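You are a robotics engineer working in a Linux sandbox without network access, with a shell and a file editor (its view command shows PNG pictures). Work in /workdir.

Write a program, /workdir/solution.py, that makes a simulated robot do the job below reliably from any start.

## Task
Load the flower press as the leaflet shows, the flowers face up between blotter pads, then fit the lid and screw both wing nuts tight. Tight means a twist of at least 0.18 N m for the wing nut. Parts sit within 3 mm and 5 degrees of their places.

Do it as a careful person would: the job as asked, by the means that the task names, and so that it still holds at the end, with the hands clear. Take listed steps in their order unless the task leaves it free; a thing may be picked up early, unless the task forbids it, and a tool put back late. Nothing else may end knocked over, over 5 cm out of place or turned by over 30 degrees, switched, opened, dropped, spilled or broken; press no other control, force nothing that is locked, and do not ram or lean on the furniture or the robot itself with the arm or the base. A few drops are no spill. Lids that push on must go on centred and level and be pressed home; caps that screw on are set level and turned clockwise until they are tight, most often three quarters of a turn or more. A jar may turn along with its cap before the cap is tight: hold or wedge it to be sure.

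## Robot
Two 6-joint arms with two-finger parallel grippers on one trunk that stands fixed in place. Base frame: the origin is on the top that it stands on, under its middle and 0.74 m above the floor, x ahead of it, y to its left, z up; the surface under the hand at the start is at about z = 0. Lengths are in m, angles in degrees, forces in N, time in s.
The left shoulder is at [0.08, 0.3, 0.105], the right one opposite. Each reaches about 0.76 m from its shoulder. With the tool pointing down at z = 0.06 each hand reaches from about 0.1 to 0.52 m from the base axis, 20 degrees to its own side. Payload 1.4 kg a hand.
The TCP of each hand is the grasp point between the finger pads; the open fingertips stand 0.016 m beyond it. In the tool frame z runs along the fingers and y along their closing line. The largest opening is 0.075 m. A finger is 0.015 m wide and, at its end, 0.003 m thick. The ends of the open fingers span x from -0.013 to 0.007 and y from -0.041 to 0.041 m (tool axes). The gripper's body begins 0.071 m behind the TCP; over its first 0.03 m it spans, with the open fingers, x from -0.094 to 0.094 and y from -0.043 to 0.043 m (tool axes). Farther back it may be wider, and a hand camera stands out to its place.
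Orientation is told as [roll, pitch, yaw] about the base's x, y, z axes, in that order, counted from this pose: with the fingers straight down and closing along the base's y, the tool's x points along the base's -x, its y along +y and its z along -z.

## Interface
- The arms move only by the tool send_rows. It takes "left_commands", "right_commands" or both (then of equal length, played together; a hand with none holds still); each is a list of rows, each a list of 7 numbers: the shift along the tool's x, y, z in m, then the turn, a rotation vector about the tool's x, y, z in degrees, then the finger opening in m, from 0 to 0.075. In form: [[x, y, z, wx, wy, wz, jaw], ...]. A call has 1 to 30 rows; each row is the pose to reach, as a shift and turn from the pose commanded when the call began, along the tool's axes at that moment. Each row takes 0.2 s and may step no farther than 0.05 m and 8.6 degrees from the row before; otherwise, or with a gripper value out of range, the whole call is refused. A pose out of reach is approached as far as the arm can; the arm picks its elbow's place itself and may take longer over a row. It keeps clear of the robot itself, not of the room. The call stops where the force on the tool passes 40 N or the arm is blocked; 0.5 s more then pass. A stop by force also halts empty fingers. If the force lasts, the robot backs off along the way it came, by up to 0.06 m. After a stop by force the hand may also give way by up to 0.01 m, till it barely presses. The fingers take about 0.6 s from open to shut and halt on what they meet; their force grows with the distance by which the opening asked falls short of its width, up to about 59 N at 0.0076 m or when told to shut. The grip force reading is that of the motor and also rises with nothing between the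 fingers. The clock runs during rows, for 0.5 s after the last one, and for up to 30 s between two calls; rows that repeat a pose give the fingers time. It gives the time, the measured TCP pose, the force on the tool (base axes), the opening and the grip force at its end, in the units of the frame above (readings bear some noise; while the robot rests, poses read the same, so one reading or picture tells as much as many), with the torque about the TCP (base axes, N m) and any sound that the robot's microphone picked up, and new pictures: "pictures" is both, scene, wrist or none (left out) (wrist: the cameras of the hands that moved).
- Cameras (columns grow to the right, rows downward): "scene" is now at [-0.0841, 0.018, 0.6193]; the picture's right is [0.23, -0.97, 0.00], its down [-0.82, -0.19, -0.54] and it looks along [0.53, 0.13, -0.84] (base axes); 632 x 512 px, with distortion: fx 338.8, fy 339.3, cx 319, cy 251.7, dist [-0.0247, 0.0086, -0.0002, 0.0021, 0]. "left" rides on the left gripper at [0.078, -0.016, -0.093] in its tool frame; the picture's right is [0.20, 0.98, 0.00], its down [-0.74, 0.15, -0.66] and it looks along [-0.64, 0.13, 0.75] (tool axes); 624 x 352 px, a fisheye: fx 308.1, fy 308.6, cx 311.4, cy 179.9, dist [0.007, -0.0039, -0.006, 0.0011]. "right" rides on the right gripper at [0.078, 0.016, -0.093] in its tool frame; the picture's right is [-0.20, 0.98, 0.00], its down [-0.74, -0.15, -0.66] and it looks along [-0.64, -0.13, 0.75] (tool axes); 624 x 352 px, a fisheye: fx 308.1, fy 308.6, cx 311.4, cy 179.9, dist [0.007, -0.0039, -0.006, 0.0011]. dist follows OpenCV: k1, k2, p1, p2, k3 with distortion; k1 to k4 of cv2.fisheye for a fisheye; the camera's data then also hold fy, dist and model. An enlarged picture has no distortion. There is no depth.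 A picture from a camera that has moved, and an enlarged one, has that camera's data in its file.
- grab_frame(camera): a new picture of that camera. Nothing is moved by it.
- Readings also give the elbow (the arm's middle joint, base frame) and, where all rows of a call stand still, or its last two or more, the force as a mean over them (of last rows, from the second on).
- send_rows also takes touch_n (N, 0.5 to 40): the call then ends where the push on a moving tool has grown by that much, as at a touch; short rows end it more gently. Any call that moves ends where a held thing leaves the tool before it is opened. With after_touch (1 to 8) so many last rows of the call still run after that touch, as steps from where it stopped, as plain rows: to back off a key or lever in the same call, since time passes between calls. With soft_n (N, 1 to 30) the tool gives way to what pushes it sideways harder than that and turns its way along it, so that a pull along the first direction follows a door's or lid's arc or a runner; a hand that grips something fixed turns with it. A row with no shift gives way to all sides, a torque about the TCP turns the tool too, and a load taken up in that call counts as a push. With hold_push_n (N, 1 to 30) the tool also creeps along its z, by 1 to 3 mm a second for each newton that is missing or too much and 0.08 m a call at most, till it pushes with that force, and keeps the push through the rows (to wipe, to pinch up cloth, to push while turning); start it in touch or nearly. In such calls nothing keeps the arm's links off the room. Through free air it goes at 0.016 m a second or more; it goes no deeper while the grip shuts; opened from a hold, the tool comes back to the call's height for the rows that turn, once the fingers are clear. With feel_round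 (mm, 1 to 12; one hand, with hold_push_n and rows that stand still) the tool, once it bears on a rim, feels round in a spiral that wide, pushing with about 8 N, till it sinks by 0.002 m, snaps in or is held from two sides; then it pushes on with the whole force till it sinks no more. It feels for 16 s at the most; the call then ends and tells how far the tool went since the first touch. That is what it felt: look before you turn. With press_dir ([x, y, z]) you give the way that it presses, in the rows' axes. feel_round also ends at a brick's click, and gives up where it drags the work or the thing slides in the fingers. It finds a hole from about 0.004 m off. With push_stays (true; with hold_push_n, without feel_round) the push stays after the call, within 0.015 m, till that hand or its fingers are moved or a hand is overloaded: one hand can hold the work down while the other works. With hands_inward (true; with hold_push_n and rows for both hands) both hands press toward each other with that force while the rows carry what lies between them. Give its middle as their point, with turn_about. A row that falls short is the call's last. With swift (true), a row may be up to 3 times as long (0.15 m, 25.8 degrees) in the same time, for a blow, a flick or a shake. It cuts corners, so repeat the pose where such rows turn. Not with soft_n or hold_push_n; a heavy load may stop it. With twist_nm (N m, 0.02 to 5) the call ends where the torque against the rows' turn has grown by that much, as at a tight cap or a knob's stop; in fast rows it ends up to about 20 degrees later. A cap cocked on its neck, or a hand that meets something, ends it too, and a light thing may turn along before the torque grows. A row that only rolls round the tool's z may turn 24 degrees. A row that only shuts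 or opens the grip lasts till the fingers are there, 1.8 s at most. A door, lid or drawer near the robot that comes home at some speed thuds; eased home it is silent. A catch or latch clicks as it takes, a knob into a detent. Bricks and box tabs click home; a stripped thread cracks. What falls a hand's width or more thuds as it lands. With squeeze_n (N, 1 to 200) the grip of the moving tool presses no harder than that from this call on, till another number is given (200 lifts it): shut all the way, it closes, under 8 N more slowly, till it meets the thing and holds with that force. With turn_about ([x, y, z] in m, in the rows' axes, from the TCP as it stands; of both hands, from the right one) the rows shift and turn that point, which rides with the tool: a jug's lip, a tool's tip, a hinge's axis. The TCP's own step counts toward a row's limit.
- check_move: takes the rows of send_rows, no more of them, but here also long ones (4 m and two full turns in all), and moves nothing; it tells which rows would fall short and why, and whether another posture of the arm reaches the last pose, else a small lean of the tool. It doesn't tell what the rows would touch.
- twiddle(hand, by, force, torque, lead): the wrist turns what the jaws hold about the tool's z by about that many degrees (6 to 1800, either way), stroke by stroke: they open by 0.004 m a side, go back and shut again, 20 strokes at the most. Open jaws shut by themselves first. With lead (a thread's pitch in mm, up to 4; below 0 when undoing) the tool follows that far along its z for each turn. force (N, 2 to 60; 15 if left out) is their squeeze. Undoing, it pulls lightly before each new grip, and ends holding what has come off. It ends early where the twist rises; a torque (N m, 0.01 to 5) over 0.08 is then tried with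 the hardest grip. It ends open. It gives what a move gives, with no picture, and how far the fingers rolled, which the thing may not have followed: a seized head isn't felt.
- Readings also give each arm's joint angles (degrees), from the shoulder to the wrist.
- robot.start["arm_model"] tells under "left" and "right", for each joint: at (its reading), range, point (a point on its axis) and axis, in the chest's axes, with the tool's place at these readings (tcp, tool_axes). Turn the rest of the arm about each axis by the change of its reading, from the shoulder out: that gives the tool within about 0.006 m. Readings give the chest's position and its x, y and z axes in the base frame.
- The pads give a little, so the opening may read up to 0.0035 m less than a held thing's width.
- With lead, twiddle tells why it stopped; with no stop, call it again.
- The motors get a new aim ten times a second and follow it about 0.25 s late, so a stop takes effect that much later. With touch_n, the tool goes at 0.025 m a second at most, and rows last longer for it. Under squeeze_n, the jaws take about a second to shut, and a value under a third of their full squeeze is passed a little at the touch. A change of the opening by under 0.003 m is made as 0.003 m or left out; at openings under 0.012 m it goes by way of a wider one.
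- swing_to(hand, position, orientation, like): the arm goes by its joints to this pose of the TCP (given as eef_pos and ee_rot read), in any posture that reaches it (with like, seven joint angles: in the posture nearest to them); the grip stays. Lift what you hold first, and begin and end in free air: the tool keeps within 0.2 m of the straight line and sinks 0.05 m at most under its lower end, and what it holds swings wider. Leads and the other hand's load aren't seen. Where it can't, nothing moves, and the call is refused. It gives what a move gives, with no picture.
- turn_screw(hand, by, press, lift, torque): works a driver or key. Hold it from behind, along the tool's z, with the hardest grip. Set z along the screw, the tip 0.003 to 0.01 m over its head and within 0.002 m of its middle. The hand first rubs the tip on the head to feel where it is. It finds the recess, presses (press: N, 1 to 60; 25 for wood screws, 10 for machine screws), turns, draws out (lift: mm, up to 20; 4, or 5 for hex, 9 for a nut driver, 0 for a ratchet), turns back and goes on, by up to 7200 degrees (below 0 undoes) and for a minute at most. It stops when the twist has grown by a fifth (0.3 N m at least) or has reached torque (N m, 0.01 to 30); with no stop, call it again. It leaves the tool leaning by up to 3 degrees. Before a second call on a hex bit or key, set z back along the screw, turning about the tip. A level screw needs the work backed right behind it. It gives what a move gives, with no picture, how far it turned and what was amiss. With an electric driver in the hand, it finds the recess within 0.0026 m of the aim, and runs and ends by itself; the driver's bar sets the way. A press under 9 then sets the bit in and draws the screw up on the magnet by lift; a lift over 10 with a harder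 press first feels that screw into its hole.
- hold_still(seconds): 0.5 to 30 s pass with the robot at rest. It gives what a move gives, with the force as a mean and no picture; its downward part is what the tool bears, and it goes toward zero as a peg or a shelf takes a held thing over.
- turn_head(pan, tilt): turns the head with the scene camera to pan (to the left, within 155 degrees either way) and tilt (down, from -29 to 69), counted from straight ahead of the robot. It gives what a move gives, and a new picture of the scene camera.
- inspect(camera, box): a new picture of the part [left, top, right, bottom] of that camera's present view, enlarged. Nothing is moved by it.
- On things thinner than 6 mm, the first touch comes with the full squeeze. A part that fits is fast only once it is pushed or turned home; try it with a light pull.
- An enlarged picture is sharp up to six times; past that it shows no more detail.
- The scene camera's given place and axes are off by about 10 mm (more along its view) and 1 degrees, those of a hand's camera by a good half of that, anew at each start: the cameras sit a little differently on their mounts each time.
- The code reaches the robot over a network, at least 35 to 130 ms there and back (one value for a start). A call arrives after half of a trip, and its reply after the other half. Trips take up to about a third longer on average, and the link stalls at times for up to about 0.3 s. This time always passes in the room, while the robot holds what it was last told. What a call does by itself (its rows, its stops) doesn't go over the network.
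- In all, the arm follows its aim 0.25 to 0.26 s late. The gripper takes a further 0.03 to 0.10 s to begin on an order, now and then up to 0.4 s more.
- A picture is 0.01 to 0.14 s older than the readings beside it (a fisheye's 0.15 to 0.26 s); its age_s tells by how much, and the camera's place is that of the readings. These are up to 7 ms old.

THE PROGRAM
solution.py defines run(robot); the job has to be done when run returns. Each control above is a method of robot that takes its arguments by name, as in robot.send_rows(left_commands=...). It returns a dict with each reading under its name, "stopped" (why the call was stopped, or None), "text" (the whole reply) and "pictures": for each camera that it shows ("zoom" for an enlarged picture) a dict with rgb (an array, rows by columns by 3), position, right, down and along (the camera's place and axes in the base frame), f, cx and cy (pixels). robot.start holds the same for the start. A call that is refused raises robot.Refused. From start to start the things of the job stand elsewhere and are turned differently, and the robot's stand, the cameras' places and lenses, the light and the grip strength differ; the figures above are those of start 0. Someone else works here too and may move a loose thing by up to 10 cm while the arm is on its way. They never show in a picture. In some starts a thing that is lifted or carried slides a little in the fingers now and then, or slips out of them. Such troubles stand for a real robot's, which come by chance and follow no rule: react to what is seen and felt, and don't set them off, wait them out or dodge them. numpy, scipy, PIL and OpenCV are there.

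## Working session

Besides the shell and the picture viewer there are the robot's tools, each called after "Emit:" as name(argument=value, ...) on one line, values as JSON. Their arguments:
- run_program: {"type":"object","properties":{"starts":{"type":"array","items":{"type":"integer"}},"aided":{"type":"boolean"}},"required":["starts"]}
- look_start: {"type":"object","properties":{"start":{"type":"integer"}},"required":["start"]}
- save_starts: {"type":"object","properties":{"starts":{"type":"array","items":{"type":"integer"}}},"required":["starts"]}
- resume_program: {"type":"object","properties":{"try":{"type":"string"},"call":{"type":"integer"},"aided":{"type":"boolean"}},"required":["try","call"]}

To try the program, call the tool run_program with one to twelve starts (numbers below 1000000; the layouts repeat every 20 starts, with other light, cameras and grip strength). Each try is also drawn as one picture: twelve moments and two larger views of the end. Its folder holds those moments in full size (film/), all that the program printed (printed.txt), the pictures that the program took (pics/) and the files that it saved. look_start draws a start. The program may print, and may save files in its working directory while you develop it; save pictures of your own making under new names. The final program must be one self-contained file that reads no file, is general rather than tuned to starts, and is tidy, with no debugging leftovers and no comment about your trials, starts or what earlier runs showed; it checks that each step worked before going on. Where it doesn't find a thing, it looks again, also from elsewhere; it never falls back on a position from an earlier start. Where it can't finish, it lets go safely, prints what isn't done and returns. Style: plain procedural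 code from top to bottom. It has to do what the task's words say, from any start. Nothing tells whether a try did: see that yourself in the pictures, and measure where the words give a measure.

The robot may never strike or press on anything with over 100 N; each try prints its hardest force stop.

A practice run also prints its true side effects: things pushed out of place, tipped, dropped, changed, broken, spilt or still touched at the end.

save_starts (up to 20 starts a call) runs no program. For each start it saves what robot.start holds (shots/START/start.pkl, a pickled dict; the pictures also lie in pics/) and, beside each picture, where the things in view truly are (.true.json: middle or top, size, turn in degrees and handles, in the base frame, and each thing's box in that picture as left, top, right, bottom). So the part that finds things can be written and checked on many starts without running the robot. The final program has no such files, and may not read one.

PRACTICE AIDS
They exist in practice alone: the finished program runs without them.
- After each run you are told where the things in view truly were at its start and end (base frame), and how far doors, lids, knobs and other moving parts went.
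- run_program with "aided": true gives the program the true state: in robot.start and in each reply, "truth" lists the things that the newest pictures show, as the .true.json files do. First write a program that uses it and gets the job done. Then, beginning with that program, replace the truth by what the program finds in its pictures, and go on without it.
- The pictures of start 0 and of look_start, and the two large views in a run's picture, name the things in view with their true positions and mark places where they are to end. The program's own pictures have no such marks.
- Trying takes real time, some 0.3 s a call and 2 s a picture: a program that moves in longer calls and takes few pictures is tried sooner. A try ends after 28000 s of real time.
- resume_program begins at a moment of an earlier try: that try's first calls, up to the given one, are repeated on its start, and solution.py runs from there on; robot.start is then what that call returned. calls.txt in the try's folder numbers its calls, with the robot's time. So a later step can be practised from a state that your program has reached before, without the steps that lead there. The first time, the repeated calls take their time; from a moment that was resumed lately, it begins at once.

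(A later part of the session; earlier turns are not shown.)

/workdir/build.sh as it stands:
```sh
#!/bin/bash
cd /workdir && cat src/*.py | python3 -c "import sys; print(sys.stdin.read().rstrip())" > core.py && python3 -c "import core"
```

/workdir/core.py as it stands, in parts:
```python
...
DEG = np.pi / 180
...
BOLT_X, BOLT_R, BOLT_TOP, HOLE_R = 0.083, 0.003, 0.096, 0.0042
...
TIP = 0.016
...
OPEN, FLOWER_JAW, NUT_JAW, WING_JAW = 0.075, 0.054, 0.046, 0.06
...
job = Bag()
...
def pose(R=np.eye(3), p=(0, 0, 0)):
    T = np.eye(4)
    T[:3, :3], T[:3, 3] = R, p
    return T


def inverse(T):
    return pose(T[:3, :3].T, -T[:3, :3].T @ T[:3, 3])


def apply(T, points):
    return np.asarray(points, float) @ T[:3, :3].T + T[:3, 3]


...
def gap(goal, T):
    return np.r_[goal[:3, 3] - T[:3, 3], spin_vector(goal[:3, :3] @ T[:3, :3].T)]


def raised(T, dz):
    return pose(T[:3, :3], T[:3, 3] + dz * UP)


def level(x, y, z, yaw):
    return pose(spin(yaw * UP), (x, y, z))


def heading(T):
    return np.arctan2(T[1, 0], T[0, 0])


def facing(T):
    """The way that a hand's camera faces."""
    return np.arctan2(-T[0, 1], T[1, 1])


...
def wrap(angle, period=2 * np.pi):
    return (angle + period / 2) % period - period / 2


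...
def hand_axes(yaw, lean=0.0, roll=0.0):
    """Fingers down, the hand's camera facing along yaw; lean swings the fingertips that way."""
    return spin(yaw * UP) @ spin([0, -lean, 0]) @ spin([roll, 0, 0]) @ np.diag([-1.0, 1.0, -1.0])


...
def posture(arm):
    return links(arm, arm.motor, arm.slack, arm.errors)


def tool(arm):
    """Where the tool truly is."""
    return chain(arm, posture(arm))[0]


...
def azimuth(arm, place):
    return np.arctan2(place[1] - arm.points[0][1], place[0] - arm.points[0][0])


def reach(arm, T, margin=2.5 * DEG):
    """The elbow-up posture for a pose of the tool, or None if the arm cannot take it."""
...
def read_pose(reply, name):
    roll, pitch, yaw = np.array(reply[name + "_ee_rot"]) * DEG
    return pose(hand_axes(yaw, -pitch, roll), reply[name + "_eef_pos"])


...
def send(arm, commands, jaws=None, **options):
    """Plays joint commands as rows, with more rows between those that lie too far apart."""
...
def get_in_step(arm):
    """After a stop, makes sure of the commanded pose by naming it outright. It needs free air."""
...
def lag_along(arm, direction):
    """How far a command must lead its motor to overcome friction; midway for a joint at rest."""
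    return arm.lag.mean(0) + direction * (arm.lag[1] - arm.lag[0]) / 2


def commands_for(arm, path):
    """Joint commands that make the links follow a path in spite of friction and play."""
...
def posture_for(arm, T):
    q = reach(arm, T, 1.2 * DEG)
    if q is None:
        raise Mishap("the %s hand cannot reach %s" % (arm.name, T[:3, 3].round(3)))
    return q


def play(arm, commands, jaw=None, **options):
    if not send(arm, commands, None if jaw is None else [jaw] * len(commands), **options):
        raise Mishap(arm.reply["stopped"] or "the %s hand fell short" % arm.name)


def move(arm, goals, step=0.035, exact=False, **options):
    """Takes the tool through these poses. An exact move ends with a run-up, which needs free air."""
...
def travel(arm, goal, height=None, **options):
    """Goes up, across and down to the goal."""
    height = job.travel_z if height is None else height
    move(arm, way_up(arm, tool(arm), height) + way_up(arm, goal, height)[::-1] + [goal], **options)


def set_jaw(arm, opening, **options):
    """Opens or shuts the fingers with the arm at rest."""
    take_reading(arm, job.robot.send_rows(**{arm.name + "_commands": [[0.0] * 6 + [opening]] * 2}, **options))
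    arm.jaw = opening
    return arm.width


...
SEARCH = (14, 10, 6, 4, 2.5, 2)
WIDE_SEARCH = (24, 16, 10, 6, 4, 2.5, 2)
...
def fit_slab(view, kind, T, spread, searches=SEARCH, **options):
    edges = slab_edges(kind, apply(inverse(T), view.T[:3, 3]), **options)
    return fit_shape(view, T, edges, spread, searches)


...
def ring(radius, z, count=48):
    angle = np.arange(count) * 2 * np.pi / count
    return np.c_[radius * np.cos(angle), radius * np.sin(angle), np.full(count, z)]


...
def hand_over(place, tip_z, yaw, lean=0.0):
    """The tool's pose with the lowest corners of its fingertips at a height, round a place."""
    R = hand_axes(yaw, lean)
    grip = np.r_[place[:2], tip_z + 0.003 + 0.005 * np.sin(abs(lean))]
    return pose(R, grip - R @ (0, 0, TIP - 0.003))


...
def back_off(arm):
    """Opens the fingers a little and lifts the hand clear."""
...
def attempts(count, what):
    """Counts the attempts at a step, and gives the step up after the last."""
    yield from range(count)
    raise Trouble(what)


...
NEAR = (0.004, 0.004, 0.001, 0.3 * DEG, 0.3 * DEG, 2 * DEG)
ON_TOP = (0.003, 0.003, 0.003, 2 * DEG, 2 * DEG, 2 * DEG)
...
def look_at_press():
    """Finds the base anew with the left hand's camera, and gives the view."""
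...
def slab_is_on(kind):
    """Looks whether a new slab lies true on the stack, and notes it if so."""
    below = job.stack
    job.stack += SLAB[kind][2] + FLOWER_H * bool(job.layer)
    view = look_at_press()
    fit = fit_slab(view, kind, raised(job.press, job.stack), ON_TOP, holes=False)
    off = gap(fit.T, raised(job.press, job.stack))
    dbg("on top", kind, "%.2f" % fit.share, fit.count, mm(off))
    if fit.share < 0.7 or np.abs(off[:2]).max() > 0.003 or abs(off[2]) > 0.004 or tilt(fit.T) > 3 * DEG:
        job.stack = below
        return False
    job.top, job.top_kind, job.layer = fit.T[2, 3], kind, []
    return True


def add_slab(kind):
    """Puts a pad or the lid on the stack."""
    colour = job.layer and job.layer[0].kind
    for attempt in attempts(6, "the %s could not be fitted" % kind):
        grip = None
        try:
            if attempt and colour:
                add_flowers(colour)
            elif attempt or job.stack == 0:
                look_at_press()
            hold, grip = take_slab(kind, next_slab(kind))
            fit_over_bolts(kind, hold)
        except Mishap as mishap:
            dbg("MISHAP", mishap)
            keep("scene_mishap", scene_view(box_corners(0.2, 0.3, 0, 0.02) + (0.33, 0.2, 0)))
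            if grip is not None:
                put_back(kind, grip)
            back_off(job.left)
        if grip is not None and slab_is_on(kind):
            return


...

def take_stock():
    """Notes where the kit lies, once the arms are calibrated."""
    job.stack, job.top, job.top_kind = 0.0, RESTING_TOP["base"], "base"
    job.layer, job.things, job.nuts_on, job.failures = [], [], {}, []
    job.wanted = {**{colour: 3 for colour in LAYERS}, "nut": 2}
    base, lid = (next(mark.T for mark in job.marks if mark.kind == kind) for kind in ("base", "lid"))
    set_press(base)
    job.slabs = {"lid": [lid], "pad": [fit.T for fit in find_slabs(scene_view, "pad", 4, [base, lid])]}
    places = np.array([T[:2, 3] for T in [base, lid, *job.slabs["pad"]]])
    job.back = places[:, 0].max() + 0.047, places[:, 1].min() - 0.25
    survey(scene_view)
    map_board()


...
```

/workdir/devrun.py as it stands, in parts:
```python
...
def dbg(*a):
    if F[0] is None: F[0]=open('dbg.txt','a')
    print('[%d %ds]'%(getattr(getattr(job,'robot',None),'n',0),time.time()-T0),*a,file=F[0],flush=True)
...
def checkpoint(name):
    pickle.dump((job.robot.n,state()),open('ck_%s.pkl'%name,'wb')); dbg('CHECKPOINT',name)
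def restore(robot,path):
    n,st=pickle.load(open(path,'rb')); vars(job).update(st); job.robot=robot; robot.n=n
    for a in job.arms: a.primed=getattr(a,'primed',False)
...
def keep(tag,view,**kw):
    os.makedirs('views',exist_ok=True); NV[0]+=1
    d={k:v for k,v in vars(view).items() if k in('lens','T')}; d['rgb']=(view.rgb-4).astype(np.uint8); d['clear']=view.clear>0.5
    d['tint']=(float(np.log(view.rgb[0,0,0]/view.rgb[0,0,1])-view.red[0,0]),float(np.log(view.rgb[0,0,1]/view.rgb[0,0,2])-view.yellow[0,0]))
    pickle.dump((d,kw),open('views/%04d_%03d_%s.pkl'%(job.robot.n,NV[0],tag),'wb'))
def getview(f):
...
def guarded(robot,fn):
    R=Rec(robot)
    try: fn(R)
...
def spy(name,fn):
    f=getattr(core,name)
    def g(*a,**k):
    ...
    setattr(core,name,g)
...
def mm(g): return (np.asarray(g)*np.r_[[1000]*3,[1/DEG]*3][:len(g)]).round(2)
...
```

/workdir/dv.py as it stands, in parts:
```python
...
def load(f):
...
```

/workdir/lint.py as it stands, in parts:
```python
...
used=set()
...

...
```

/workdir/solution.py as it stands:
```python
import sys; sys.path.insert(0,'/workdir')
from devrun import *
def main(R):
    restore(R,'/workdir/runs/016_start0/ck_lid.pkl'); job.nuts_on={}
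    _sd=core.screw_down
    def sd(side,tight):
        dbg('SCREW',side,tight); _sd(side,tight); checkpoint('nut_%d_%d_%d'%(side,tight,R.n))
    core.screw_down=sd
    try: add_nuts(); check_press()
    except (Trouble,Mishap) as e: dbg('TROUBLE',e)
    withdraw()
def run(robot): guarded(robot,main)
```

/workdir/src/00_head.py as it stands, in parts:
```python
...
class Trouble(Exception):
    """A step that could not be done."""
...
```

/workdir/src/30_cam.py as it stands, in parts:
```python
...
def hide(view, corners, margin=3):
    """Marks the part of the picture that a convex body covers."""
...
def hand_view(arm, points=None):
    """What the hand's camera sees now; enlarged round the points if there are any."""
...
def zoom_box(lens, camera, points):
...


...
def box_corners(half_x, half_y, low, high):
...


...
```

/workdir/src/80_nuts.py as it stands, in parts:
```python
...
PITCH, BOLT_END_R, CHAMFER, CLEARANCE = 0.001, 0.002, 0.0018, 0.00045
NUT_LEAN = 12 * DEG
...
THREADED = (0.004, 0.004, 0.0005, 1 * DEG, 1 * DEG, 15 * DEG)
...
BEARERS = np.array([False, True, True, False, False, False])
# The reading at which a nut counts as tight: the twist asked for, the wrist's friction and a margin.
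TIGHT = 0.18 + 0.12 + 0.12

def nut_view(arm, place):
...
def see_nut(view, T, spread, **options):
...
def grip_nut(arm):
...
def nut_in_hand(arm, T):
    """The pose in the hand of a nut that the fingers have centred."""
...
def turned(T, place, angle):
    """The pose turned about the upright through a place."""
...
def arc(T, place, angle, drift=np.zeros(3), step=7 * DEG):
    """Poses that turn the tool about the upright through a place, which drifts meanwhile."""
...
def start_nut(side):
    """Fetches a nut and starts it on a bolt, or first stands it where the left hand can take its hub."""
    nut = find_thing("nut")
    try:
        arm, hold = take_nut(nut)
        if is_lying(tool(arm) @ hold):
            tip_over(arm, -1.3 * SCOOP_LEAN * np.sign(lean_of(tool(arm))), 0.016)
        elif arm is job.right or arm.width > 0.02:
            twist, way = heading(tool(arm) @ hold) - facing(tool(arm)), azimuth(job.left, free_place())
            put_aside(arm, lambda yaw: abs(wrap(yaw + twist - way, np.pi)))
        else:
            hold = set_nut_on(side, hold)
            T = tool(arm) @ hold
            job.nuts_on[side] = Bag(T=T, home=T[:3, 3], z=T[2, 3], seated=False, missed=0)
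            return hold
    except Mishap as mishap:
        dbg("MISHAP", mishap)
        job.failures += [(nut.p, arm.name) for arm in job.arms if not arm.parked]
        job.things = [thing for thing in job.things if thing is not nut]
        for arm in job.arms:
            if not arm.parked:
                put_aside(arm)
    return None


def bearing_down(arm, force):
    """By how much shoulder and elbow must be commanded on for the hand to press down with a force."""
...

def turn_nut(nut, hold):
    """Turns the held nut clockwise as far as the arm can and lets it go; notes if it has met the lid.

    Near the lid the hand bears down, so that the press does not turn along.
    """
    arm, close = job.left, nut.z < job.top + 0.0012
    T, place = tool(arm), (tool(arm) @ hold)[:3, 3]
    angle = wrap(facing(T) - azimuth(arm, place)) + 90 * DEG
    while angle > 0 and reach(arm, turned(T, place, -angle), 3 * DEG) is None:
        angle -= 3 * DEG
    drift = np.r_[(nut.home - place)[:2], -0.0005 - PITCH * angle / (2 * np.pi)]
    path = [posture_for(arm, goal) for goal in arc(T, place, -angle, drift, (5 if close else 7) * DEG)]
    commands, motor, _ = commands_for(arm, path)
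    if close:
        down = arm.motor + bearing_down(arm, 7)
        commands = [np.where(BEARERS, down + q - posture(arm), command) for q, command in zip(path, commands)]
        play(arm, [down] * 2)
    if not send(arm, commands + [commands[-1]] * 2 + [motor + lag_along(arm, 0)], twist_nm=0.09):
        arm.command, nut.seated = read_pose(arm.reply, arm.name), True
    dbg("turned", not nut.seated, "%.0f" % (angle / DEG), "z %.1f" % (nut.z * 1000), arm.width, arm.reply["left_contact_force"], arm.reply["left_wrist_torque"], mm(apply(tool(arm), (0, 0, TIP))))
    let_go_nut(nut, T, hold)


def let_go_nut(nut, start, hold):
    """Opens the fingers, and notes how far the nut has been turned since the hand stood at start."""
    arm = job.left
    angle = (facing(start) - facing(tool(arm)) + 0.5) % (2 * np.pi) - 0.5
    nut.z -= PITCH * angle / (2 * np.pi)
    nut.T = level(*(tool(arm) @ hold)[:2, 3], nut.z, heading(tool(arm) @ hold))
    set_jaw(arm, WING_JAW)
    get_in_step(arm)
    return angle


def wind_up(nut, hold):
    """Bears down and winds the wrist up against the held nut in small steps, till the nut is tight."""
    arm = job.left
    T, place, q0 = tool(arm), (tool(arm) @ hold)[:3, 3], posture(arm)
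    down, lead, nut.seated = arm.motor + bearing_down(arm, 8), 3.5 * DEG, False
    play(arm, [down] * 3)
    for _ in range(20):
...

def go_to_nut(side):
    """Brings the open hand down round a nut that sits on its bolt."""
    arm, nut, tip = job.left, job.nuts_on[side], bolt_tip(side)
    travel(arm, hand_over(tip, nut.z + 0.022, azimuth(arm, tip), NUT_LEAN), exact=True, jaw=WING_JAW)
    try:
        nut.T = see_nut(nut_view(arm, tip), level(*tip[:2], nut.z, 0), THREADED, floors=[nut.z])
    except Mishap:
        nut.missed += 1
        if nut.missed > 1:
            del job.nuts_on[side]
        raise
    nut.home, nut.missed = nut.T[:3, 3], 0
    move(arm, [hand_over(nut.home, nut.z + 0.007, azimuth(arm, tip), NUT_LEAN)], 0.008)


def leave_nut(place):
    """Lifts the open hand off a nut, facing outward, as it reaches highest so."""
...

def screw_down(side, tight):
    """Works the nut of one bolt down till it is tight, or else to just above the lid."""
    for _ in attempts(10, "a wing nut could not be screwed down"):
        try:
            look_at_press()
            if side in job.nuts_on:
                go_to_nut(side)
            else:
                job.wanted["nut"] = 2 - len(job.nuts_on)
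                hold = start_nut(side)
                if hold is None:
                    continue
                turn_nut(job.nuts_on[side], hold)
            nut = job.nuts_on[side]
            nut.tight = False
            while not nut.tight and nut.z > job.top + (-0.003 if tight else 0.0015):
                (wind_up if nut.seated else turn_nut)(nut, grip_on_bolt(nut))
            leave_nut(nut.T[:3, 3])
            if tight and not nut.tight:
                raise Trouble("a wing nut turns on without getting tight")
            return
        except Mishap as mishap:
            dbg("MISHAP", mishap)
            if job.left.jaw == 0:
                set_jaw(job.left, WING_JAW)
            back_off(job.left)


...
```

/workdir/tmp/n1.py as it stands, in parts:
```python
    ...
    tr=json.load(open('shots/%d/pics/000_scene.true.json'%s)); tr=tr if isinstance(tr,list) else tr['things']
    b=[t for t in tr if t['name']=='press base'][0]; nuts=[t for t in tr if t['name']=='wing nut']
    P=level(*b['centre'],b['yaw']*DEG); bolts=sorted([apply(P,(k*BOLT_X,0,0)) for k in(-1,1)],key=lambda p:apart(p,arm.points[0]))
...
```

```bash
cd /workdir && cat src/30_cam.py; cat dv.py
```

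```text
# ---------------------------------------------------------------- pictures

def camera_pose(picture):
    return pose(squared([picture["right"], picture["down"], picture["along"]]), picture["position"])


def project(view, points):
    """The pixels at which points of the base frame show."""
    lens = view.lens
    x, y, z = np.moveaxis((np.asarray(points, float) - view.T[:3, 3]) @ view.T[:3, :3], -1, 0)
    if lens.get("model") == "fisheye":
        radius = np.hypot(x, y) + 1e-12
        angle = np.minimum(np.arctan2(radius, z), 1.5)
        scale = angle * np.polyval([*lens["dist"][::-1], 1], angle ** 2) / radius
        u, v = x * scale, y * scale
    else:
        u, v = x / np.maximum(z, 1e-3), y / np.maximum(z, 1e-3)
        if "dist" in lens:
            k1, k2, p1, p2, k3 = lens["dist"]
            r2 = np.minimum(u * u + v * v, 4)
            scale = 1 + r2 * (k1 + r2 * (k2 + r2 * k3))
            u, v = (u * scale + 2 * p1 * u * v + p2 * (r2 + 2 * u * u),
                    v * scale + p1 * (r2 + 2 * v * v) + 2 * p2 * u * v)
    return np.stack([lens["cx"] + lens["f"] * u, lens["cy"] + lens.get("fy", lens["f"]) * v], -1).clip(-3e3, 3e3)


def sample(image, pixels, outside=0.0):
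    grid = pixels.reshape(len(pixels), -1, 2).astype(np.float32)
    values = cv2.remap(image, grid[..., 0], grid[..., 1], cv2.INTER_LINEAR,
                       borderMode=cv2.BORDER_CONSTANT, borderValue=(outside,) * 4)
    return values.reshape(pixels.shape[:-1] + image.shape[2:])


def lens_of(picture):
    return {"size": np.shape(picture["rgb"])[:2], **{k: v for k, v in picture.items() if k != "rgb"}}


def make_view(picture, T, tint):
    """A picture with its camera's pose, and two hue maps that count from the board's colour."""
    rgb = np.asarray(picture["rgb"], np.float32) + 4
    log = np.log(rgb)
    tint = (0, 0) if tint is None else tint
    view = Bag(lens=lens_of(picture), T=T, rgb=rgb,
               red=log[..., 0] - log[..., 1] - np.float32(tint[0]),
               yellow=log[..., 1] - log[..., 2] - np.float32(tint[1]),
               light=rgb.mean(2), clear=np.ones(rgb.shape[:2], np.float32))
    view.clear[:3] = view.clear[-3:] = view.clear[:, :3] = view.clear[:, -3:] = 0
    return view


def hide(view, corners, margin=3):
    """Marks the part of the picture that a convex body covers."""
    corners = np.asarray(corners)
    share = np.linspace(0, 1, 5)[:, None, None, None]
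    points = (corners[:, None] * share + corners[None] * (1 - share)).reshape(-1, 3)
    hull = cv2.convexHull(project(view, points).round().astype(np.int32))
    view.clear = view.clear.copy()
    cv2.fillConvexPoly(view.clear, hull, 0)
    cv2.polylines(view.clear, [hull], True, 0, 2 * margin + 1)


def finger_parts(width):
    """Convex pieces of both fingers, in the tool's frame."""
    rings = np.array([(16, -5.2, 5.5, 0, 3.2), (-3, -20, 5.5, 0, 6), (-24, -34.5, 6.5, 1, 12),
                      (-47.5, -45.5, 7, 3, 22), (-77.5, -25, 9, 6, 29)]) / 1000
    return [np.array([(x, side * (width / 2 + y), z) for z, back, front, inner, outer in rings[k:k + 2]
                      for x in (back, front) for y in (inner, outer)]) for side in (-1, 1) for k in range(4)]


def hand_view(arm, points=None):
    """What the hand's camera sees now; enlarged round the points if there are any."""
    camera = tool(arm) @ arm.eye
    if points is not None:
        picture = job.robot.inspect(camera=arm.name, box=zoom_box(arm.lens, camera, points))["pictures"]["zoom"]
    else:
        picture = (arm.reply.get("pictures") or job.robot.grab_frame(camera=arm.name)["pictures"])[arm.name]
    view = make_view(picture, camera, arm.tint)
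    for part in finger_parts(arm.width):
        hide(view, apply(tool(arm), part), 2 + round(picture["f"] / 300) if arm.tips else 18)
    return view


def zoom_box(lens, camera, points):
    pixels = project(Bag(lens=lens, T=camera), points)
    height, width = lens["size"]
    low, high = pixels.min(0).clip(0, [width - 20, height - 20]), pixels.max(0).clip(20, [width, height])
    return [int(low[0]), int(low[1]), int(high[0]), int(high[1])]


def scene_view(points):
    """An enlarged picture from the scene camera that takes in these points."""
    camera = nudged(job.scene_given, job.scene_errors)
    picture = job.robot.inspect(camera="scene", box=zoom_box(job.scene_lens, camera, points))["pictures"]["zoom"]
    view = make_view(picture, camera, job.scene_tint)
    for arm in job.arms:
        T, places, _ = chain(arm, posture(arm))
        spine = [arm.points[0] * [1, 1, 0], *places[1:5], T[:3, 3] - 0.06 * T[:3, 2]]
        for a, b in zip(spine, spine[1:]):
            hide(view, np.vstack([box_corners(0.03, 0.03, -0.03, 0.03) + end for end in (a, b)]))
        for part in finger_parts(arm.width) + [box_corners(0.1, 0.045, -0.11, -0.07)]:
            hide(view, apply(T, part))
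    return view


def box_corners(half_x, half_y, low, high):
    return np.array([(x, y, z) for x in (-half_x, half_x) for y in (-half_y, half_y) for z in (low, high)])


def ground_grid(centre, half_x, half_y, z, cell):
    xs, ys = np.arange(-half_x, half_x + 1e-9, cell), np.arange(-half_y, half_y + 1e-9, cell)
    return np.stack(np.broadcast_arrays(centre[0] + xs[:, None], centre[1] + ys[None], z), -1)


def ramp(values, low, high):
    return np.clip((values - low) / (high - low), 0, 1).astype(np.float32)


def likeness(view, kind):
    """From 0 to 1, how much each pixel has the colour of this kind of thing."""
    red, yellow = (cv2.GaussianBlur(channel, (0, 0), 0.8) for channel in (view.red, view.yellow))
    if kind == "pad":
        return ramp(red + 0.5 * yellow, -0.09, -0.19) * ramp(yellow, -0.6, -0.45)
    if kind in ("base", "lid"):
        return ramp(red, 0.07, 0.15) * ramp(yellow, -0.15, -0.02) * ramp(yellow - red, 0.4, 0.2)
    if kind == "board":
        return ramp(np.abs(red), 0.08, 0.04) * ramp(np.abs(yellow), 0.14, 0.08)
    if kind == "green":
        return ramp(red, -0.19, -0.3) * ramp(yellow, -0.2, -0.05)
    if kind == "brass":
        return ramp(yellow - 0.5 * red, 0.15, 0.35)
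    rosy = ramp(red - 0.45 * yellow, 0.16, 0.3) * ramp(yellow, -0.12, -0.28)
    if kind == "purple":
        return rosy * ramp(red + 0.4 * yellow, 0.07, 0.01)
    if kind == "pink":
        return rosy * ramp(red + 0.4 * yellow, 0.01, 0.07)
    return ramp(yellow - red, 0.18, 0.42)


import sys; sys.path.insert(0,'/workdir')
import core
from core import *
import json, pickle, glob, time, copy
np.set_printoptions(suppress=True,linewidth=170,precision=4)
def load(f):
    p=json.load(open(f.replace('.png','.json'))); p['rgb']=cv2.imread(f)[...,::-1].copy(); return p
def wr(f,im): cv2.imwrite(f,np.ascontiguousarray(np.clip(im,0,255).astype(np.uint8)[...,::-1]))
def canvas(view,sc=1,mask=True):
    im=(view.rgb-4).copy()
    if mask: im[...,2]+=50*(1-view.clear)
    im=np.clip(im,0,255).astype(np.uint8)
    return cv2.resize(im,None,fx=sc,fy=sc,interpolation=cv2.INTER_CUBIC) if sc!=1 else im
def dots(im,view,pts,col=(0,255,0),sc=1,r=0):
    for a in project(view,np.asarray(pts).reshape(-1,3)): cv2.circle(im,tuple(int(v) for v in np.round((a+.5)*sc-.5)),r,col,-1)
def drawslab(im,view,kind,T,col=(0,255,0),sc=1,**o):
    dots(im,view,outline_points(view,placed(T,slab_edges(kind,apply(inverse(T),view.T[:3,3]),**o)))[0],col,sc,1 if sc>1 else 0)
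def tile(ims,cols):
    H=max(i.shape[0] for i in ims); W=max(i.shape[1] for i in ims); ims=[np.pad(i,((0,H-i.shape[0]),(0,W-i.shape[1]),(0,0))) for i in ims]
    while len(ims)%cols: ims.append(ims[0]*0)
    return np.vstack([np.hstack(ims[k:k+cols]) for k in range(0,len(ims),cols)])
```

```bash
cd /workdir && cat > tmp/ny2.py <<'E'
import sys; sys.path.insert(0,"/workdir")
from devrun import *
core.dbg=lambda *a:None
for run,cs in (('016_start0',(377,)),('028_start0',(379,437,621,798,826)),('016_start4',(450,)),('016_start6',(418,))):
  for c in cs:
    gs=sorted(glob.glob('runs/%s/views/%04d_*press.pkl'%(run,c)))
    if not gs: print(run,c,'none'); continue
    v,kw=getview(gs[0]); P=kw['T']
    out=[run,c]
    base=fit_slab(v,'base',P,NEAR,SEARCH,bolts_from=0.063)
    P=base.T
    for name,spread,s in (('loose',LOOSE,WIDE_SEARCH),('ontop',ON_TOP,SEARCH),('tight',(0.0007,0.0007,0.002,2*DEG,2*DEG,0.5*DEG),WIDE_SEARCH)):
        lid=fit_slab(v,'lid',P@pose(p=(0,0,kw['stack'])),spread,s,holes=False)
        e=apply(inverse(P)@lid.T,[(BOLT_X,0,0),(-BOLT_X,0,0)])[:,2]+0.023
        out+=['| %s %.2f'%(name,lid.share),mm(e),mm((inverse(P)@lid.T)[:2,3])]
    print(*out)
E
python3 tmp/ny2.py
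```

```text
016_start0 377 | loose 0.94 [86.18 86.8 ] [-0.41 -0.34] | ontop 0.94 [86.18 86.79] [-0.41 -0.34] | tight 0.95 [86.14 86.69] [-0.34 -0.31]
028_start0 379 | loose 0.85 [86.26 87.26] [-0.5  -0.33] | ontop 0.85 [86.25 87.24] [-0.49 -0.32] | tight 0.86 [86.23 87.14] [-0.45 -0.29]
028_start0 437 | loose 0.93 [86.02 86.53] [ 0.1 -0.3] | ontop 0.93 [86.02 86.53] [ 0.1 -0.3] | tight 0.93 [86.02 86.53] [ 0.1 -0.3]
028_start0 621 | loose 0.94 [88.9  84.92] [-0.5  -1.76] | ontop 0.94 [88.89 84.92] [-0.5  -1.75] | tight 0.91 [88.86 84.75] [-0.43 -1.7 ]
028_start0 798 | loose 0.90 [86.42 85.45] [-0.27 -1.35] | ontop 0.90 [86.42 85.45] [-0.27 -1.35] | tight 0.89 [86.39 85.36] [-0.23 -1.32]
028_start0 826 | loose 0.93 [86.55 85.75] [-0.26 -1.36] | ontop 0.93 [86.55 85.75] [-0.26 -1.35] | tight 0.93 [86.53 85.68] [-0.23 -1.33]
016_start4 450 | loose 0.99 [86.27 86.15] [-1.15 -0.18] | ontop 0.99 [86.27 86.14] [-1.15 -0.18] | tight 0.99 [86.25 86.07] [-1.11 -0.16]
016_start6 418 | loose 0.92 [86.53 87.47] [-0.41  0.04] | ontop 0.93 [86.47 87.31] [-0.29  0.08] | tight 0.93 [86.44 87.23] [-0.23  0.11]
```

```bash
cd /workdir && cp src/80_nuts.py tmp/80_nuts_v1.py && python3 - <<'E'
s=open('src/80_nuts.py').read()
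a=s.index('def turn_nut(nut, hold):')
new='''def turn_nut(nut, hold):
    """Turns the held nut clockwise as far as the arm can, or till it is tight, and lets it go.

    Near the lid the hand bears down, so that the press does not turn along.
    """
    arm, close = job.left, nut.z < job.top + 0.0012
    T, place = tool(arm), (tool(arm) @ hold)[:3, 3]
    angle = max(wrap(facing(T) - azimuth(arm, place)) + 90 * DEG, 25 * DEG)
    while angle > 0 and reach(arm, turned(T, place, -angle), 3 * DEG) is None:
        angle -= 3 * DEG
    drift = np.r_[(nut.home - place)[:2], -0.0005 - PITCH * angle / (2 * np.pi)]
    path = [posture_for(arm, goal) for goal in arc(T, place, -angle, drift, (5 if close else 7) * DEG)]
    commands, motor, _ = commands_for(arm, path)
    if close:
        down = arm.motor + bearing_down(arm, 7)
        commands = [np.where(BEARERS, down + q - posture(arm), command) for q, command in zip(path, commands)]
        play(arm, [down] * 2)
    free = send(arm, commands + [commands[-1]] * 2 + [motor + lag_along(arm, 0)], twist_nm=0.09)
    dbg("turned", free, "%.0f" % (angle / DEG), "z %.1f" % (nut.z * 1000), arm.width, arm.reply["left_contact_force"], arm.reply["left_wrist_torque"], mm(apply(tool(arm), (0, 0, TIP))))
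    if not free:
        arm.command = read_pose(arm.reply, arm.name)
        nut.tight = close and wind_up(hold)
    nut.z -= PITCH * ((facing(T) - facing(tool(arm)) + 0.5) % (2 * np.pi) - 0.5) / (2 * np.pi)
    nut.T = level(*(tool(arm) @ hold)[:2, 3], nut.z, heading(tool(arm) @ hold))
    set_jaw(arm, WING_JAW)
    get_in_step(arm)


def wind_up(hold):
    """Bears down and winds the wrist up against the held nut in small steps; tells whether it got tight."""
    arm = job.left
    T, place, q0 = tool(arm), (tool(arm) @ hold)[:3, 3], posture(arm)
    down, lead, twists = arm.motor + bearing_down(arm, 8), 3.5 * DEG, [0.0, 0.0]
    play(arm, [down] * 3)
    while len(twists) < 16 and twists[-1] < TIGHT + 0.14 and min(twists[-2:]) < TIGHT + 0.03:
        q = reach(arm, turned(T, place, wrap(facing(tool(arm)) - facing(T)) - lead), 1.5 * DEG)
        if q is None:
            break
        play(arm, [down + q - q0] * 4)
        dbg("   push %.1f" % (lead / DEG), "yaw %.1f" % (facing(tool(arm)) / DEG), arm.width, arm.reply["left_contact_force"], arm.reply["left_wrist_torque"], mm(apply(tool(arm), (0, 0, TIP))))
        twists.append(arm.reply["left_wrist_torque"][2])
        lead = min(lead + 0.5 * DEG, 5.5 * DEG)
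    play(arm, [arm.motor + lag_along(arm, 0)] * 2)
    return twists[-1] >= TIGHT + 0.14 or min(twists[-2:]) >= TIGHT + 0.03


def grip_on_bolt(nut):
    """Turns the open hand back round a nut and grips its hub; gives the nut's pose in the hand."""
    arm, tips = job.left, pose(p=(0, 0, TIP))
    for looks in range(5):
        place, tip_z = nut.T[:3, 3], max(nut.z, job.top) + 0.003
        way = azimuth(arm, place)
        turn = wrap(heading(nut.T) - way - 18 * DEG, np.pi) + 18 * DEG
        if reach(arm, hand_over(place, tip_z, way + turn, NUT_LEAN), 3.5 * DEG) is None:
            turn -= np.pi * np.sign(turn)
        grip = hand_over(place, tip_z, way + turn, NUT_LEAN)
        miss = np.abs(gap(grip @ tips, tool(arm) @ tips))
        dbg("   miss", mm(miss), "turn %.0f" % (turn / DEG))
        if looks and np.all(miss < np.array([0.002, 0.002, 0.0013, 0.05, 0.05, 0.15]) * (0.8 + 0.2 * looks)):
            break
        back = wrap(facing(tool(arm)) - way) - turn
        move(arm, arc(raised(grip, 0.003), place, back)[::-1] + [grip], exact=True, jaw=WING_JAW)
        nut.T = see_nut(nut_view(arm, place), level(*place[:2], nut.z, heading(nut.T)), THREADED, floors=[nut.z])
    grip_nut(arm)
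    return nut_in_hand(arm, nut.T)


'''
b=s.index('def go_to_nut(side):'); c=s.index('def screw_down(side, tight):')
end='''def screw_down(side, z):
    """Works the nut of one bolt down to a height, or till it is tight; fetches it first if need be."""
    for attempt in attempts(10, "a wing nut could not be screwed down"):
        try:
            if attempt:
                look_at_press()
            if side in job.nuts_on:
                go_to_nut(side)
            else:
                job.wanted["nut"] = 2 - len(job.nuts_on)
                hold = start_nut(side)
                if hold is None:
                    continue
                turn_nut(job.nuts_on[side], hold)
            nut = job.nuts_on[side]
            nut.tight = False
            for _ in attempts(30, "a wing nut is stuck on its bolt"):
                if nut.tight or nut.z < z:
                    return leave_nut(nut.T[:3, 3])
                turn_nut(nut, grip_on_bolt(nut))
        except Mishap as mishap:
            dbg("MISHAP", mishap)
            if job.left.jaw == 0:
                set_jaw(job.left, WING_JAW)
            back_off(job.left)


def lid_slope():
    """Looks at the press; gives by how much the lid stands higher at one bolt than at the other."""
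    view, top = look_at_press(), raised(job.press, job.stack)
    for side in job.nuts_on:
        hide(view, apply(top, ring(0.017, 0.018, 12).tolist() + ring(0.012, 0, 12).tolist()) + side * BOLT_X * top[:3, 0])
    fit = fit_slab(view, "lid", raised(job.press, job.stack), ON_TOP, WIDE_SEARCH, holes=False)
    dbg("lid %.2f" % fit.share, mm(gap(fit.T, raised(job.press, job.stack))), "slope %.2f" % (2000 * BOLT_X * fit.T[2, 0]))
    return 2 * BOLT_X * fit.T[2, 0] if fit.share > 0.6 else None


def add_nuts():
    """Screws both nuts down by turns, so that the lid stays level on the flowers, till both are tight."""
    job.travel_z = 0.14
    for side in (1, -1):
        look_at_press()
        screw_down(side, job.top + 0.0005)
    flat, nuts = None, job.nuts_on
    for _ in attempts(24, "a wing nut turns on without getting tight"):
        slope = lid_slope()
        flat = slope if flat is None else flat
        rise = 0 if slope is None else slope - flat
        side = max((end for end in nuts if not nuts[end].tight), key=lambda end: end * rise + 0.0008 * (end != side))
        dbg("ROUND", side, "rise %.2f" % (rise * 1000))
        screw_down(side, nuts[side].z - 0.0003)
        if all(nut.tight for nut in nuts.values()):
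            break
    # Tightening one nut may ease the other.
    for side in (-side, side):
        dbg("AGAIN", side)
        look_at_press()
        screw_down(side, nuts[side].z - 0.002)
        if not nuts[side].tight:
            raise Trouble("a wing nut turns on without getting tight")


'''
s=s[:a]+new+s[b:c]+end
s=s.replace('''# The reading at which a nut counts as tight: the twist asked for, the wrist's friction and a margin.
TIGHT = 0.18 + 0.12 + 0.12''','''# The wrist's reading at the twist asked for, its own friction included.
TIGHT = 0.18 + 0.12''').replace("z=T[2, 3], seated=False, missed=0)","z=T[2, 3], tight=False, missed=0)")
open('src/80_nuts.py','w').write(s)
E
./build.sh; python3 lint.py
cat > tmp/ny3.py <<'E'
import sys; sys.path.insert(0,"/workdir")
from devrun import *
core.dbg=lambda *a:print('   ',*a)
for run,cs in (('016_start0',(377,)),('028_start0',(379,437,621,798,826)),('016_start4',(450,)),('016_start6',(418,))):
  for c in cs:
    v,kw=getview(sorted(glob.glob('runs/%s/views/%04d_*press.pkl'%(run,c)))[0]); P=kw['T']
    base=fit_slab(v,'base',P,NEAR,SEARCH,bolts_from=0.063)
    job.press=level(*base.T[:2,3],0.023,heading(base.T)); job.stack=0.063; job.nuts_on={1:0,-1:0}
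    core.look_at_press=lambda: v
    print(run,c,end=''); core.lid_slope()
E
python3 tmp/ny3.py
```

```text
unused: ['run']
long lines: [1242]
016_start0 377    lid 0.93 [-0.51  0.62  1.08  0.14  0.12  0.15] slope -0.40
028_start0 379    lid 0.83 [-0.43  0.74  1.29  0.31  0.22  0.24] slope -0.89
028_start0 437    lid 0.96 [-0.3  -0.01  0.64  0.14 -0.03  0.04] slope -0.39
028_start0 621    lid 0.96 [-1.9   0.62  1.09 -1.36  0.12  0.05] slope 3.94
028_start0 798    lid 0.92 [-1.18  1.08  0.36 -0.37 -0.01 -0.09] slope 0.91
028_start0 826    lid 0.94 [-0.99  1.01  0.54 -0.37  0.1   0.31] slope 1.08
016_start4 450    lid 0.99 [-0.43  1.33  0.89 -0.18  0.27  0.16] slope 0.50
016_start6 418    lid 0.94 [-0.29  0.35  1.27  0.21  0.41  0.2 ] slope -0.97
```

```bash
cd /workdir && python3 - <<'E'
s=open('src/80_nuts.py').read()
s=s.replace("""    return 2 * BOLT_X * fit.T[2, 0] if fit.share > 0.6 else None
""","""    return 2 * BOLT_X * fit.T[2, 0] * (fit.share > 0.6)
""")
s=s.replace("""    job.travel_z = 0.14
    for side in (1, -1):
        look_at_press()
        screw_down(side, job.top + 0.0005)
    flat, nuts = None, job.nuts_on
    for _ in attempts(24, "a wing nut turns on without getting tight"):
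        slope = lid_slope()
        flat = slope if flat is None else flat
        rise = 0 if slope is None else slope - flat
""","""    job.travel_z, nuts, slopes = 0.14, job.nuts_on, []
    for side in (1, -1):
        slopes.append(lid_slope())
        screw_down(side, job.top + 0.0005)
    for _ in attempts(24, "a wing nut turns on without getting tight"):
        slopes.append(lid_slope())
        rise = slopes[-1] - np.median(slopes[:3])
""")
s=s.replace("""    view, top = look_at_press(), raised(job.press, job.stack)
    for side in job.nuts_on:
        hide(view, apply(top, ring(0.017, 0.018, 12).tolist() + ring(0.012, 0, 12).tolist()) + side * BOLT_X * top[:3, 0])
    fit = fit_slab(view, "lid", raised(job.press, job.stack), ON_TOP, WIDE_SEARCH, holes=False)
    dbg("lid %.2f" % fit.share, mm(gap(fit.T, raised(job.press, job.stack))), "slope %.2f" % (2000 * BOLT_X * fit.T[2, 0]))
""","""    view = look_at_press()
    top = raised(job.press, job.stack)
    for side in (-1, 1):
        hide(view, apply(top, np.vstack([ring(0.017, 0.02, 12), ring(0.012, 0, 12)]) + (side * BOLT_X, 0, 0)))
    fit = fit_slab(view, "lid", top, ON_TOP, WIDE_SEARCH, holes=False)
    dbg("lid %.2f" % fit.share, mm(gap(fit.T, top)), "slope %.2f" % (2000 * BOLT_X * fit.T[2, 0]))
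""")
open('src/80_nuts.py','w').write(s)
E
./build.sh; python3 lint.py; python3 tmp/ny3.py
cat > tmp/sol_all.py <<'E'
import sys; sys.path.insert(0,'/workdir')
from devrun import *
def things(tr): return tr['things'] if isinstance(tr,dict) else tr
def report(tag,r):
    tr=things(r.get('truth') or [])
    base=[t for t in tr if t['name']=='press base']
    if not base: return dbg('TRUE',tag,'no base',len(tr))
    B=level(*base[0]['centre'][:2],0,base[0]['yaw']*DEG); out=[]
    if B[:2,0]@job.press[:2,0]<0: B=B@level(0,0,0,np.pi)
    for t in sorted(tr,key=lambda t:(round(t['centre'][2]*200),apply(inverse(B),t['centre'])[0])):
        p=(apply(inverse(B),t['centre'])*1000).round().astype(int); n=t['name'].split()
        if 'head' in n: out.append('%s%d,%d%s'%(n[0][:2],p[0],p[1],'' if not t['tilt'] else 't%d'%t['tilt']))
        elif 'nut' in n: out.append('NUT%d z%d %d'%(np.sign(p[0]),p[2],(t['yaw']-base[0]['yaw'])%360))
        elif 'lid' in n or 'pad' in n: out.append('[%d,%d z%d]'%tuple(p))
    dbg('TRUE',tag,'t%.0f'%r['time'] if 'time' in r else '','base',base[0]['centre'][:2],base[0]['yaw'],' '.join(out))
def side_pose():
    arm=job.right
    for back in (0,0.015,0.03):
        p=np.array([0.16+back,-0.09,0.09]); yaw=np.arctan2(*(job.press[:2,3]-p[:2])[::-1])
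        T=pose(hand_axes(yaw,30*DEG),p)
        if reach(arm,T) is not None and reach(arm,raised(T,0.04)) is not None:
            travel(arm,T,step=0.04); arm.parked=True; job.side=True; return
def side_look(tag):
    pts=apply(job.press,box_corners(0.115,0.045,-0.015,0.085))
    try:
        v=hand_view(job.right,pts); keep('side',v,T=job.press); report(tag,job.robot.last)
    except Exception as e: dbg('side failed',e)
def main(R):
    job.side=False
    spy('take_stock',lambda r:(dbg('misfit',job.misfit.round(1)),checkpoint('cal')))
    spy('add_slab',lambda r,kind:checkpoint('%s%d'%(kind,round(job.stack*1000))))
    _af=core.add_flowers
    def af(colour):
        _af(colour); checkpoint('%s_%d'%(colour,R.n))
    core.add_flowers=af
    _sd=core.screw_down
    def sd(side,z):
        dbg('SCREW',side,'%.1f'%(z*1000)); _sd(side,z); checkpoint('nut_%d'%R.n)
        if len(job.nuts_on)==2:
            if not job.side: side_pose()
            side_look('after %d z %.1f %s'%(side,job.nuts_on[side].z*1000,job.nuts_on[side].tight))
    core.screw_down=sd
    core.run(R)
    if not job.side: side_pose()
    side_look('end')
    for k in range(2):
        R.hold_still(seconds=20); side_look('wait')
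def run(robot): guarded(robot,main)
E
cp tmp/sol_all.py solution.py
python3 - <<'E'
import sys; sys.path.insert(0,'/workdir')
from devrun import *
for f in ['016_start0','016_start4','016_start6']:
    restore(Bag(),'runs/%s/ck_lid.pkl'%f)
    arm=job.right
    for back in (0,0.015,0.03):
        p=np.array([0.16+back,-0.09,0.09]); yaw=np.arctan2(*(job.press[:2,3]-p[:2])[::-1])
        T=pose(hand_axes(yaw,30*DEG),p)
        print(f,back,reach(arm,T) is not None, reach(arm,raised(T,0.04)) is not None, (T@arm.eye)[:3,3], zoom_box(arm.lens,T@arm.eye,apply(job.press,box_corners(0.115,0.045,-0.015,0.085))))
log=pickle.load(open('runs/028_start0/log.pkl','rb'))
print([ (l[1],[k for k in l[3] if k in('time','truth')]) for l in log[:3]])
import glob
for f in sorted(glob.glob('runs/0*/log.pkl')):
    log=pickle.load(open(f,'rb'))
    t=[l for l in log if l[3].get('truth')]
    if t: print(f,t[0][1],type(t[0][3]['truth']),str(t[0][3]['truth'])[:200]); break
E
```

```text
unused: ['run']
long lines: [1242]
016_start0 377    lid 0.93 [-0.52  0.63  1.09  0.14  0.11  0.14] slope -0.41
028_start0 379    lid 0.83 [-0.43  0.74  1.29  0.31  0.21  0.24] slope -0.90
028_start0 437    lid 0.96 [-0.3  -0.01  0.64  0.14 -0.03  0.05] slope -0.40
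028_start0 621    lid 0.95 [-1.9   0.62  1.09 -1.35  0.11  0.05] slope 3.93
028_start0 798    lid 0.92 [-1.18  1.07  0.36 -0.37 -0.01 -0.09] slope 0.91
028_start0 826    lid 0.94 [-0.99  1.    0.53 -0.37  0.11  0.31] slope 1.08
016_start4 450    lid 0.99 [-0.44  1.33  0.9  -0.17  0.26  0.16] slope 0.48
016_start6 418    lid 0.94 [-0.29  0.35  1.26  0.21  0.42  0.2 ] slope -0.96
016_start0 0 True True [ 0.0758 -0.1707  0.131 ] [252, 153, 431, 267]
016_start0 0.015 True True [ 0.0945 -0.1744  0.131 ] [250, 148, 430, 266]
016_start0 0.03 True True [ 0.1136 -0.1782  0.131 ] [248, 143, 428, 266]
016_start4 0 True True [ 0.081  -0.1717  0.1246] [246, 160, 426, 275]
016_start4 0.015 True True [ 0.0998 -0.1752  0.1246] [244, 155, 425, 274]
016_start4 0.03 True True [ 0.1191 -0.1788  0.1246] [242, 150, 423, 274]
016_start6 0 True True [ 0.0747 -0.1576  0.138 ] [259, 178, 439, 269]
016_start6 0.015 True True [ 0.0921 -0.1606  0.138 ] [256, 174, 439, 268]
016_start6 0.03 True True [ 0.1099 -0.1637  0.138 ] [253, 170, 440, 268]
[('send_rows', ['time']), ('inspect', []), ('inspect', [])]Traceback (most recent call last):
  File "<stdin>", line 15, in <module>
IndexError: tuple index out of range
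```

```bash
cd /workdir && python3 - <<'E'
import pickle,glob
for f in sorted(glob.glob('runs/0*/log.pkl'))[::-1]:
    log=pickle.load(open(f,'rb'))
    t=[l for l in log if len(l)>3 and isinstance(l[3],dict) and l[3].get('truth')]
    if t: print(f,set(l[1] for l in t),type(t[0][3]['truth']),str(t[0][3]['truth'])[:300]); break
else: print('none')
E
grep -l truth runs/*/solution.py | tail -3; grep -n "truth" tmp/*.py | head -8 | cut -c1-200
```

```text
runs/025_start0/log.pkl {'send_rows', 'swing_to', 'inspect'} <class 'list'> [{'name': 'press base', 'centre': [0.327, 0.12, 0.052], 'size': [0.21, 0.08, 0.088], 'yaw': -90.0, 'tilt': 0, 'foot_top_z': [0.008, 0.096]}, {'name': 'blotter pad', 'centre': [0.191, 0.36, 0.019], 'size': [0.2, 0.056, 0.006], 'yaw': -90.0, 'tilt': 0, 'foot_top_z': [0.016, 0.022]}, {'name': 'yellow c
runs/024_start11/solution.py
runs/024_start6/solution.py
runs/025_start0/solution.py
tmp/a5.py:1:# refit sightings offline, bundle, and compare with truth
tmp/n8.py:5:    if n in (752,): print([t for t in r['truth'] if 'nut' in t['name'] or 'base' in t['name']])
tmp/n8.py:6:    odd={k:v for k,v in r.items() if not any(k.startswith(p) for p in('left_','right_','chest','head','time','text','stopped','pictures','truth'))}
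tmp/sol_all.py:5:    tr=things(r.get('truth') or [])
tmp/sol_flip.py:5:    dbg('     T',[(t['centre'],t['yaw'],t['tilt']) for t in job.robot.truth or [] if name in t['name']])
```

```bash
cd /workdir; nproc
```

```text
2
```

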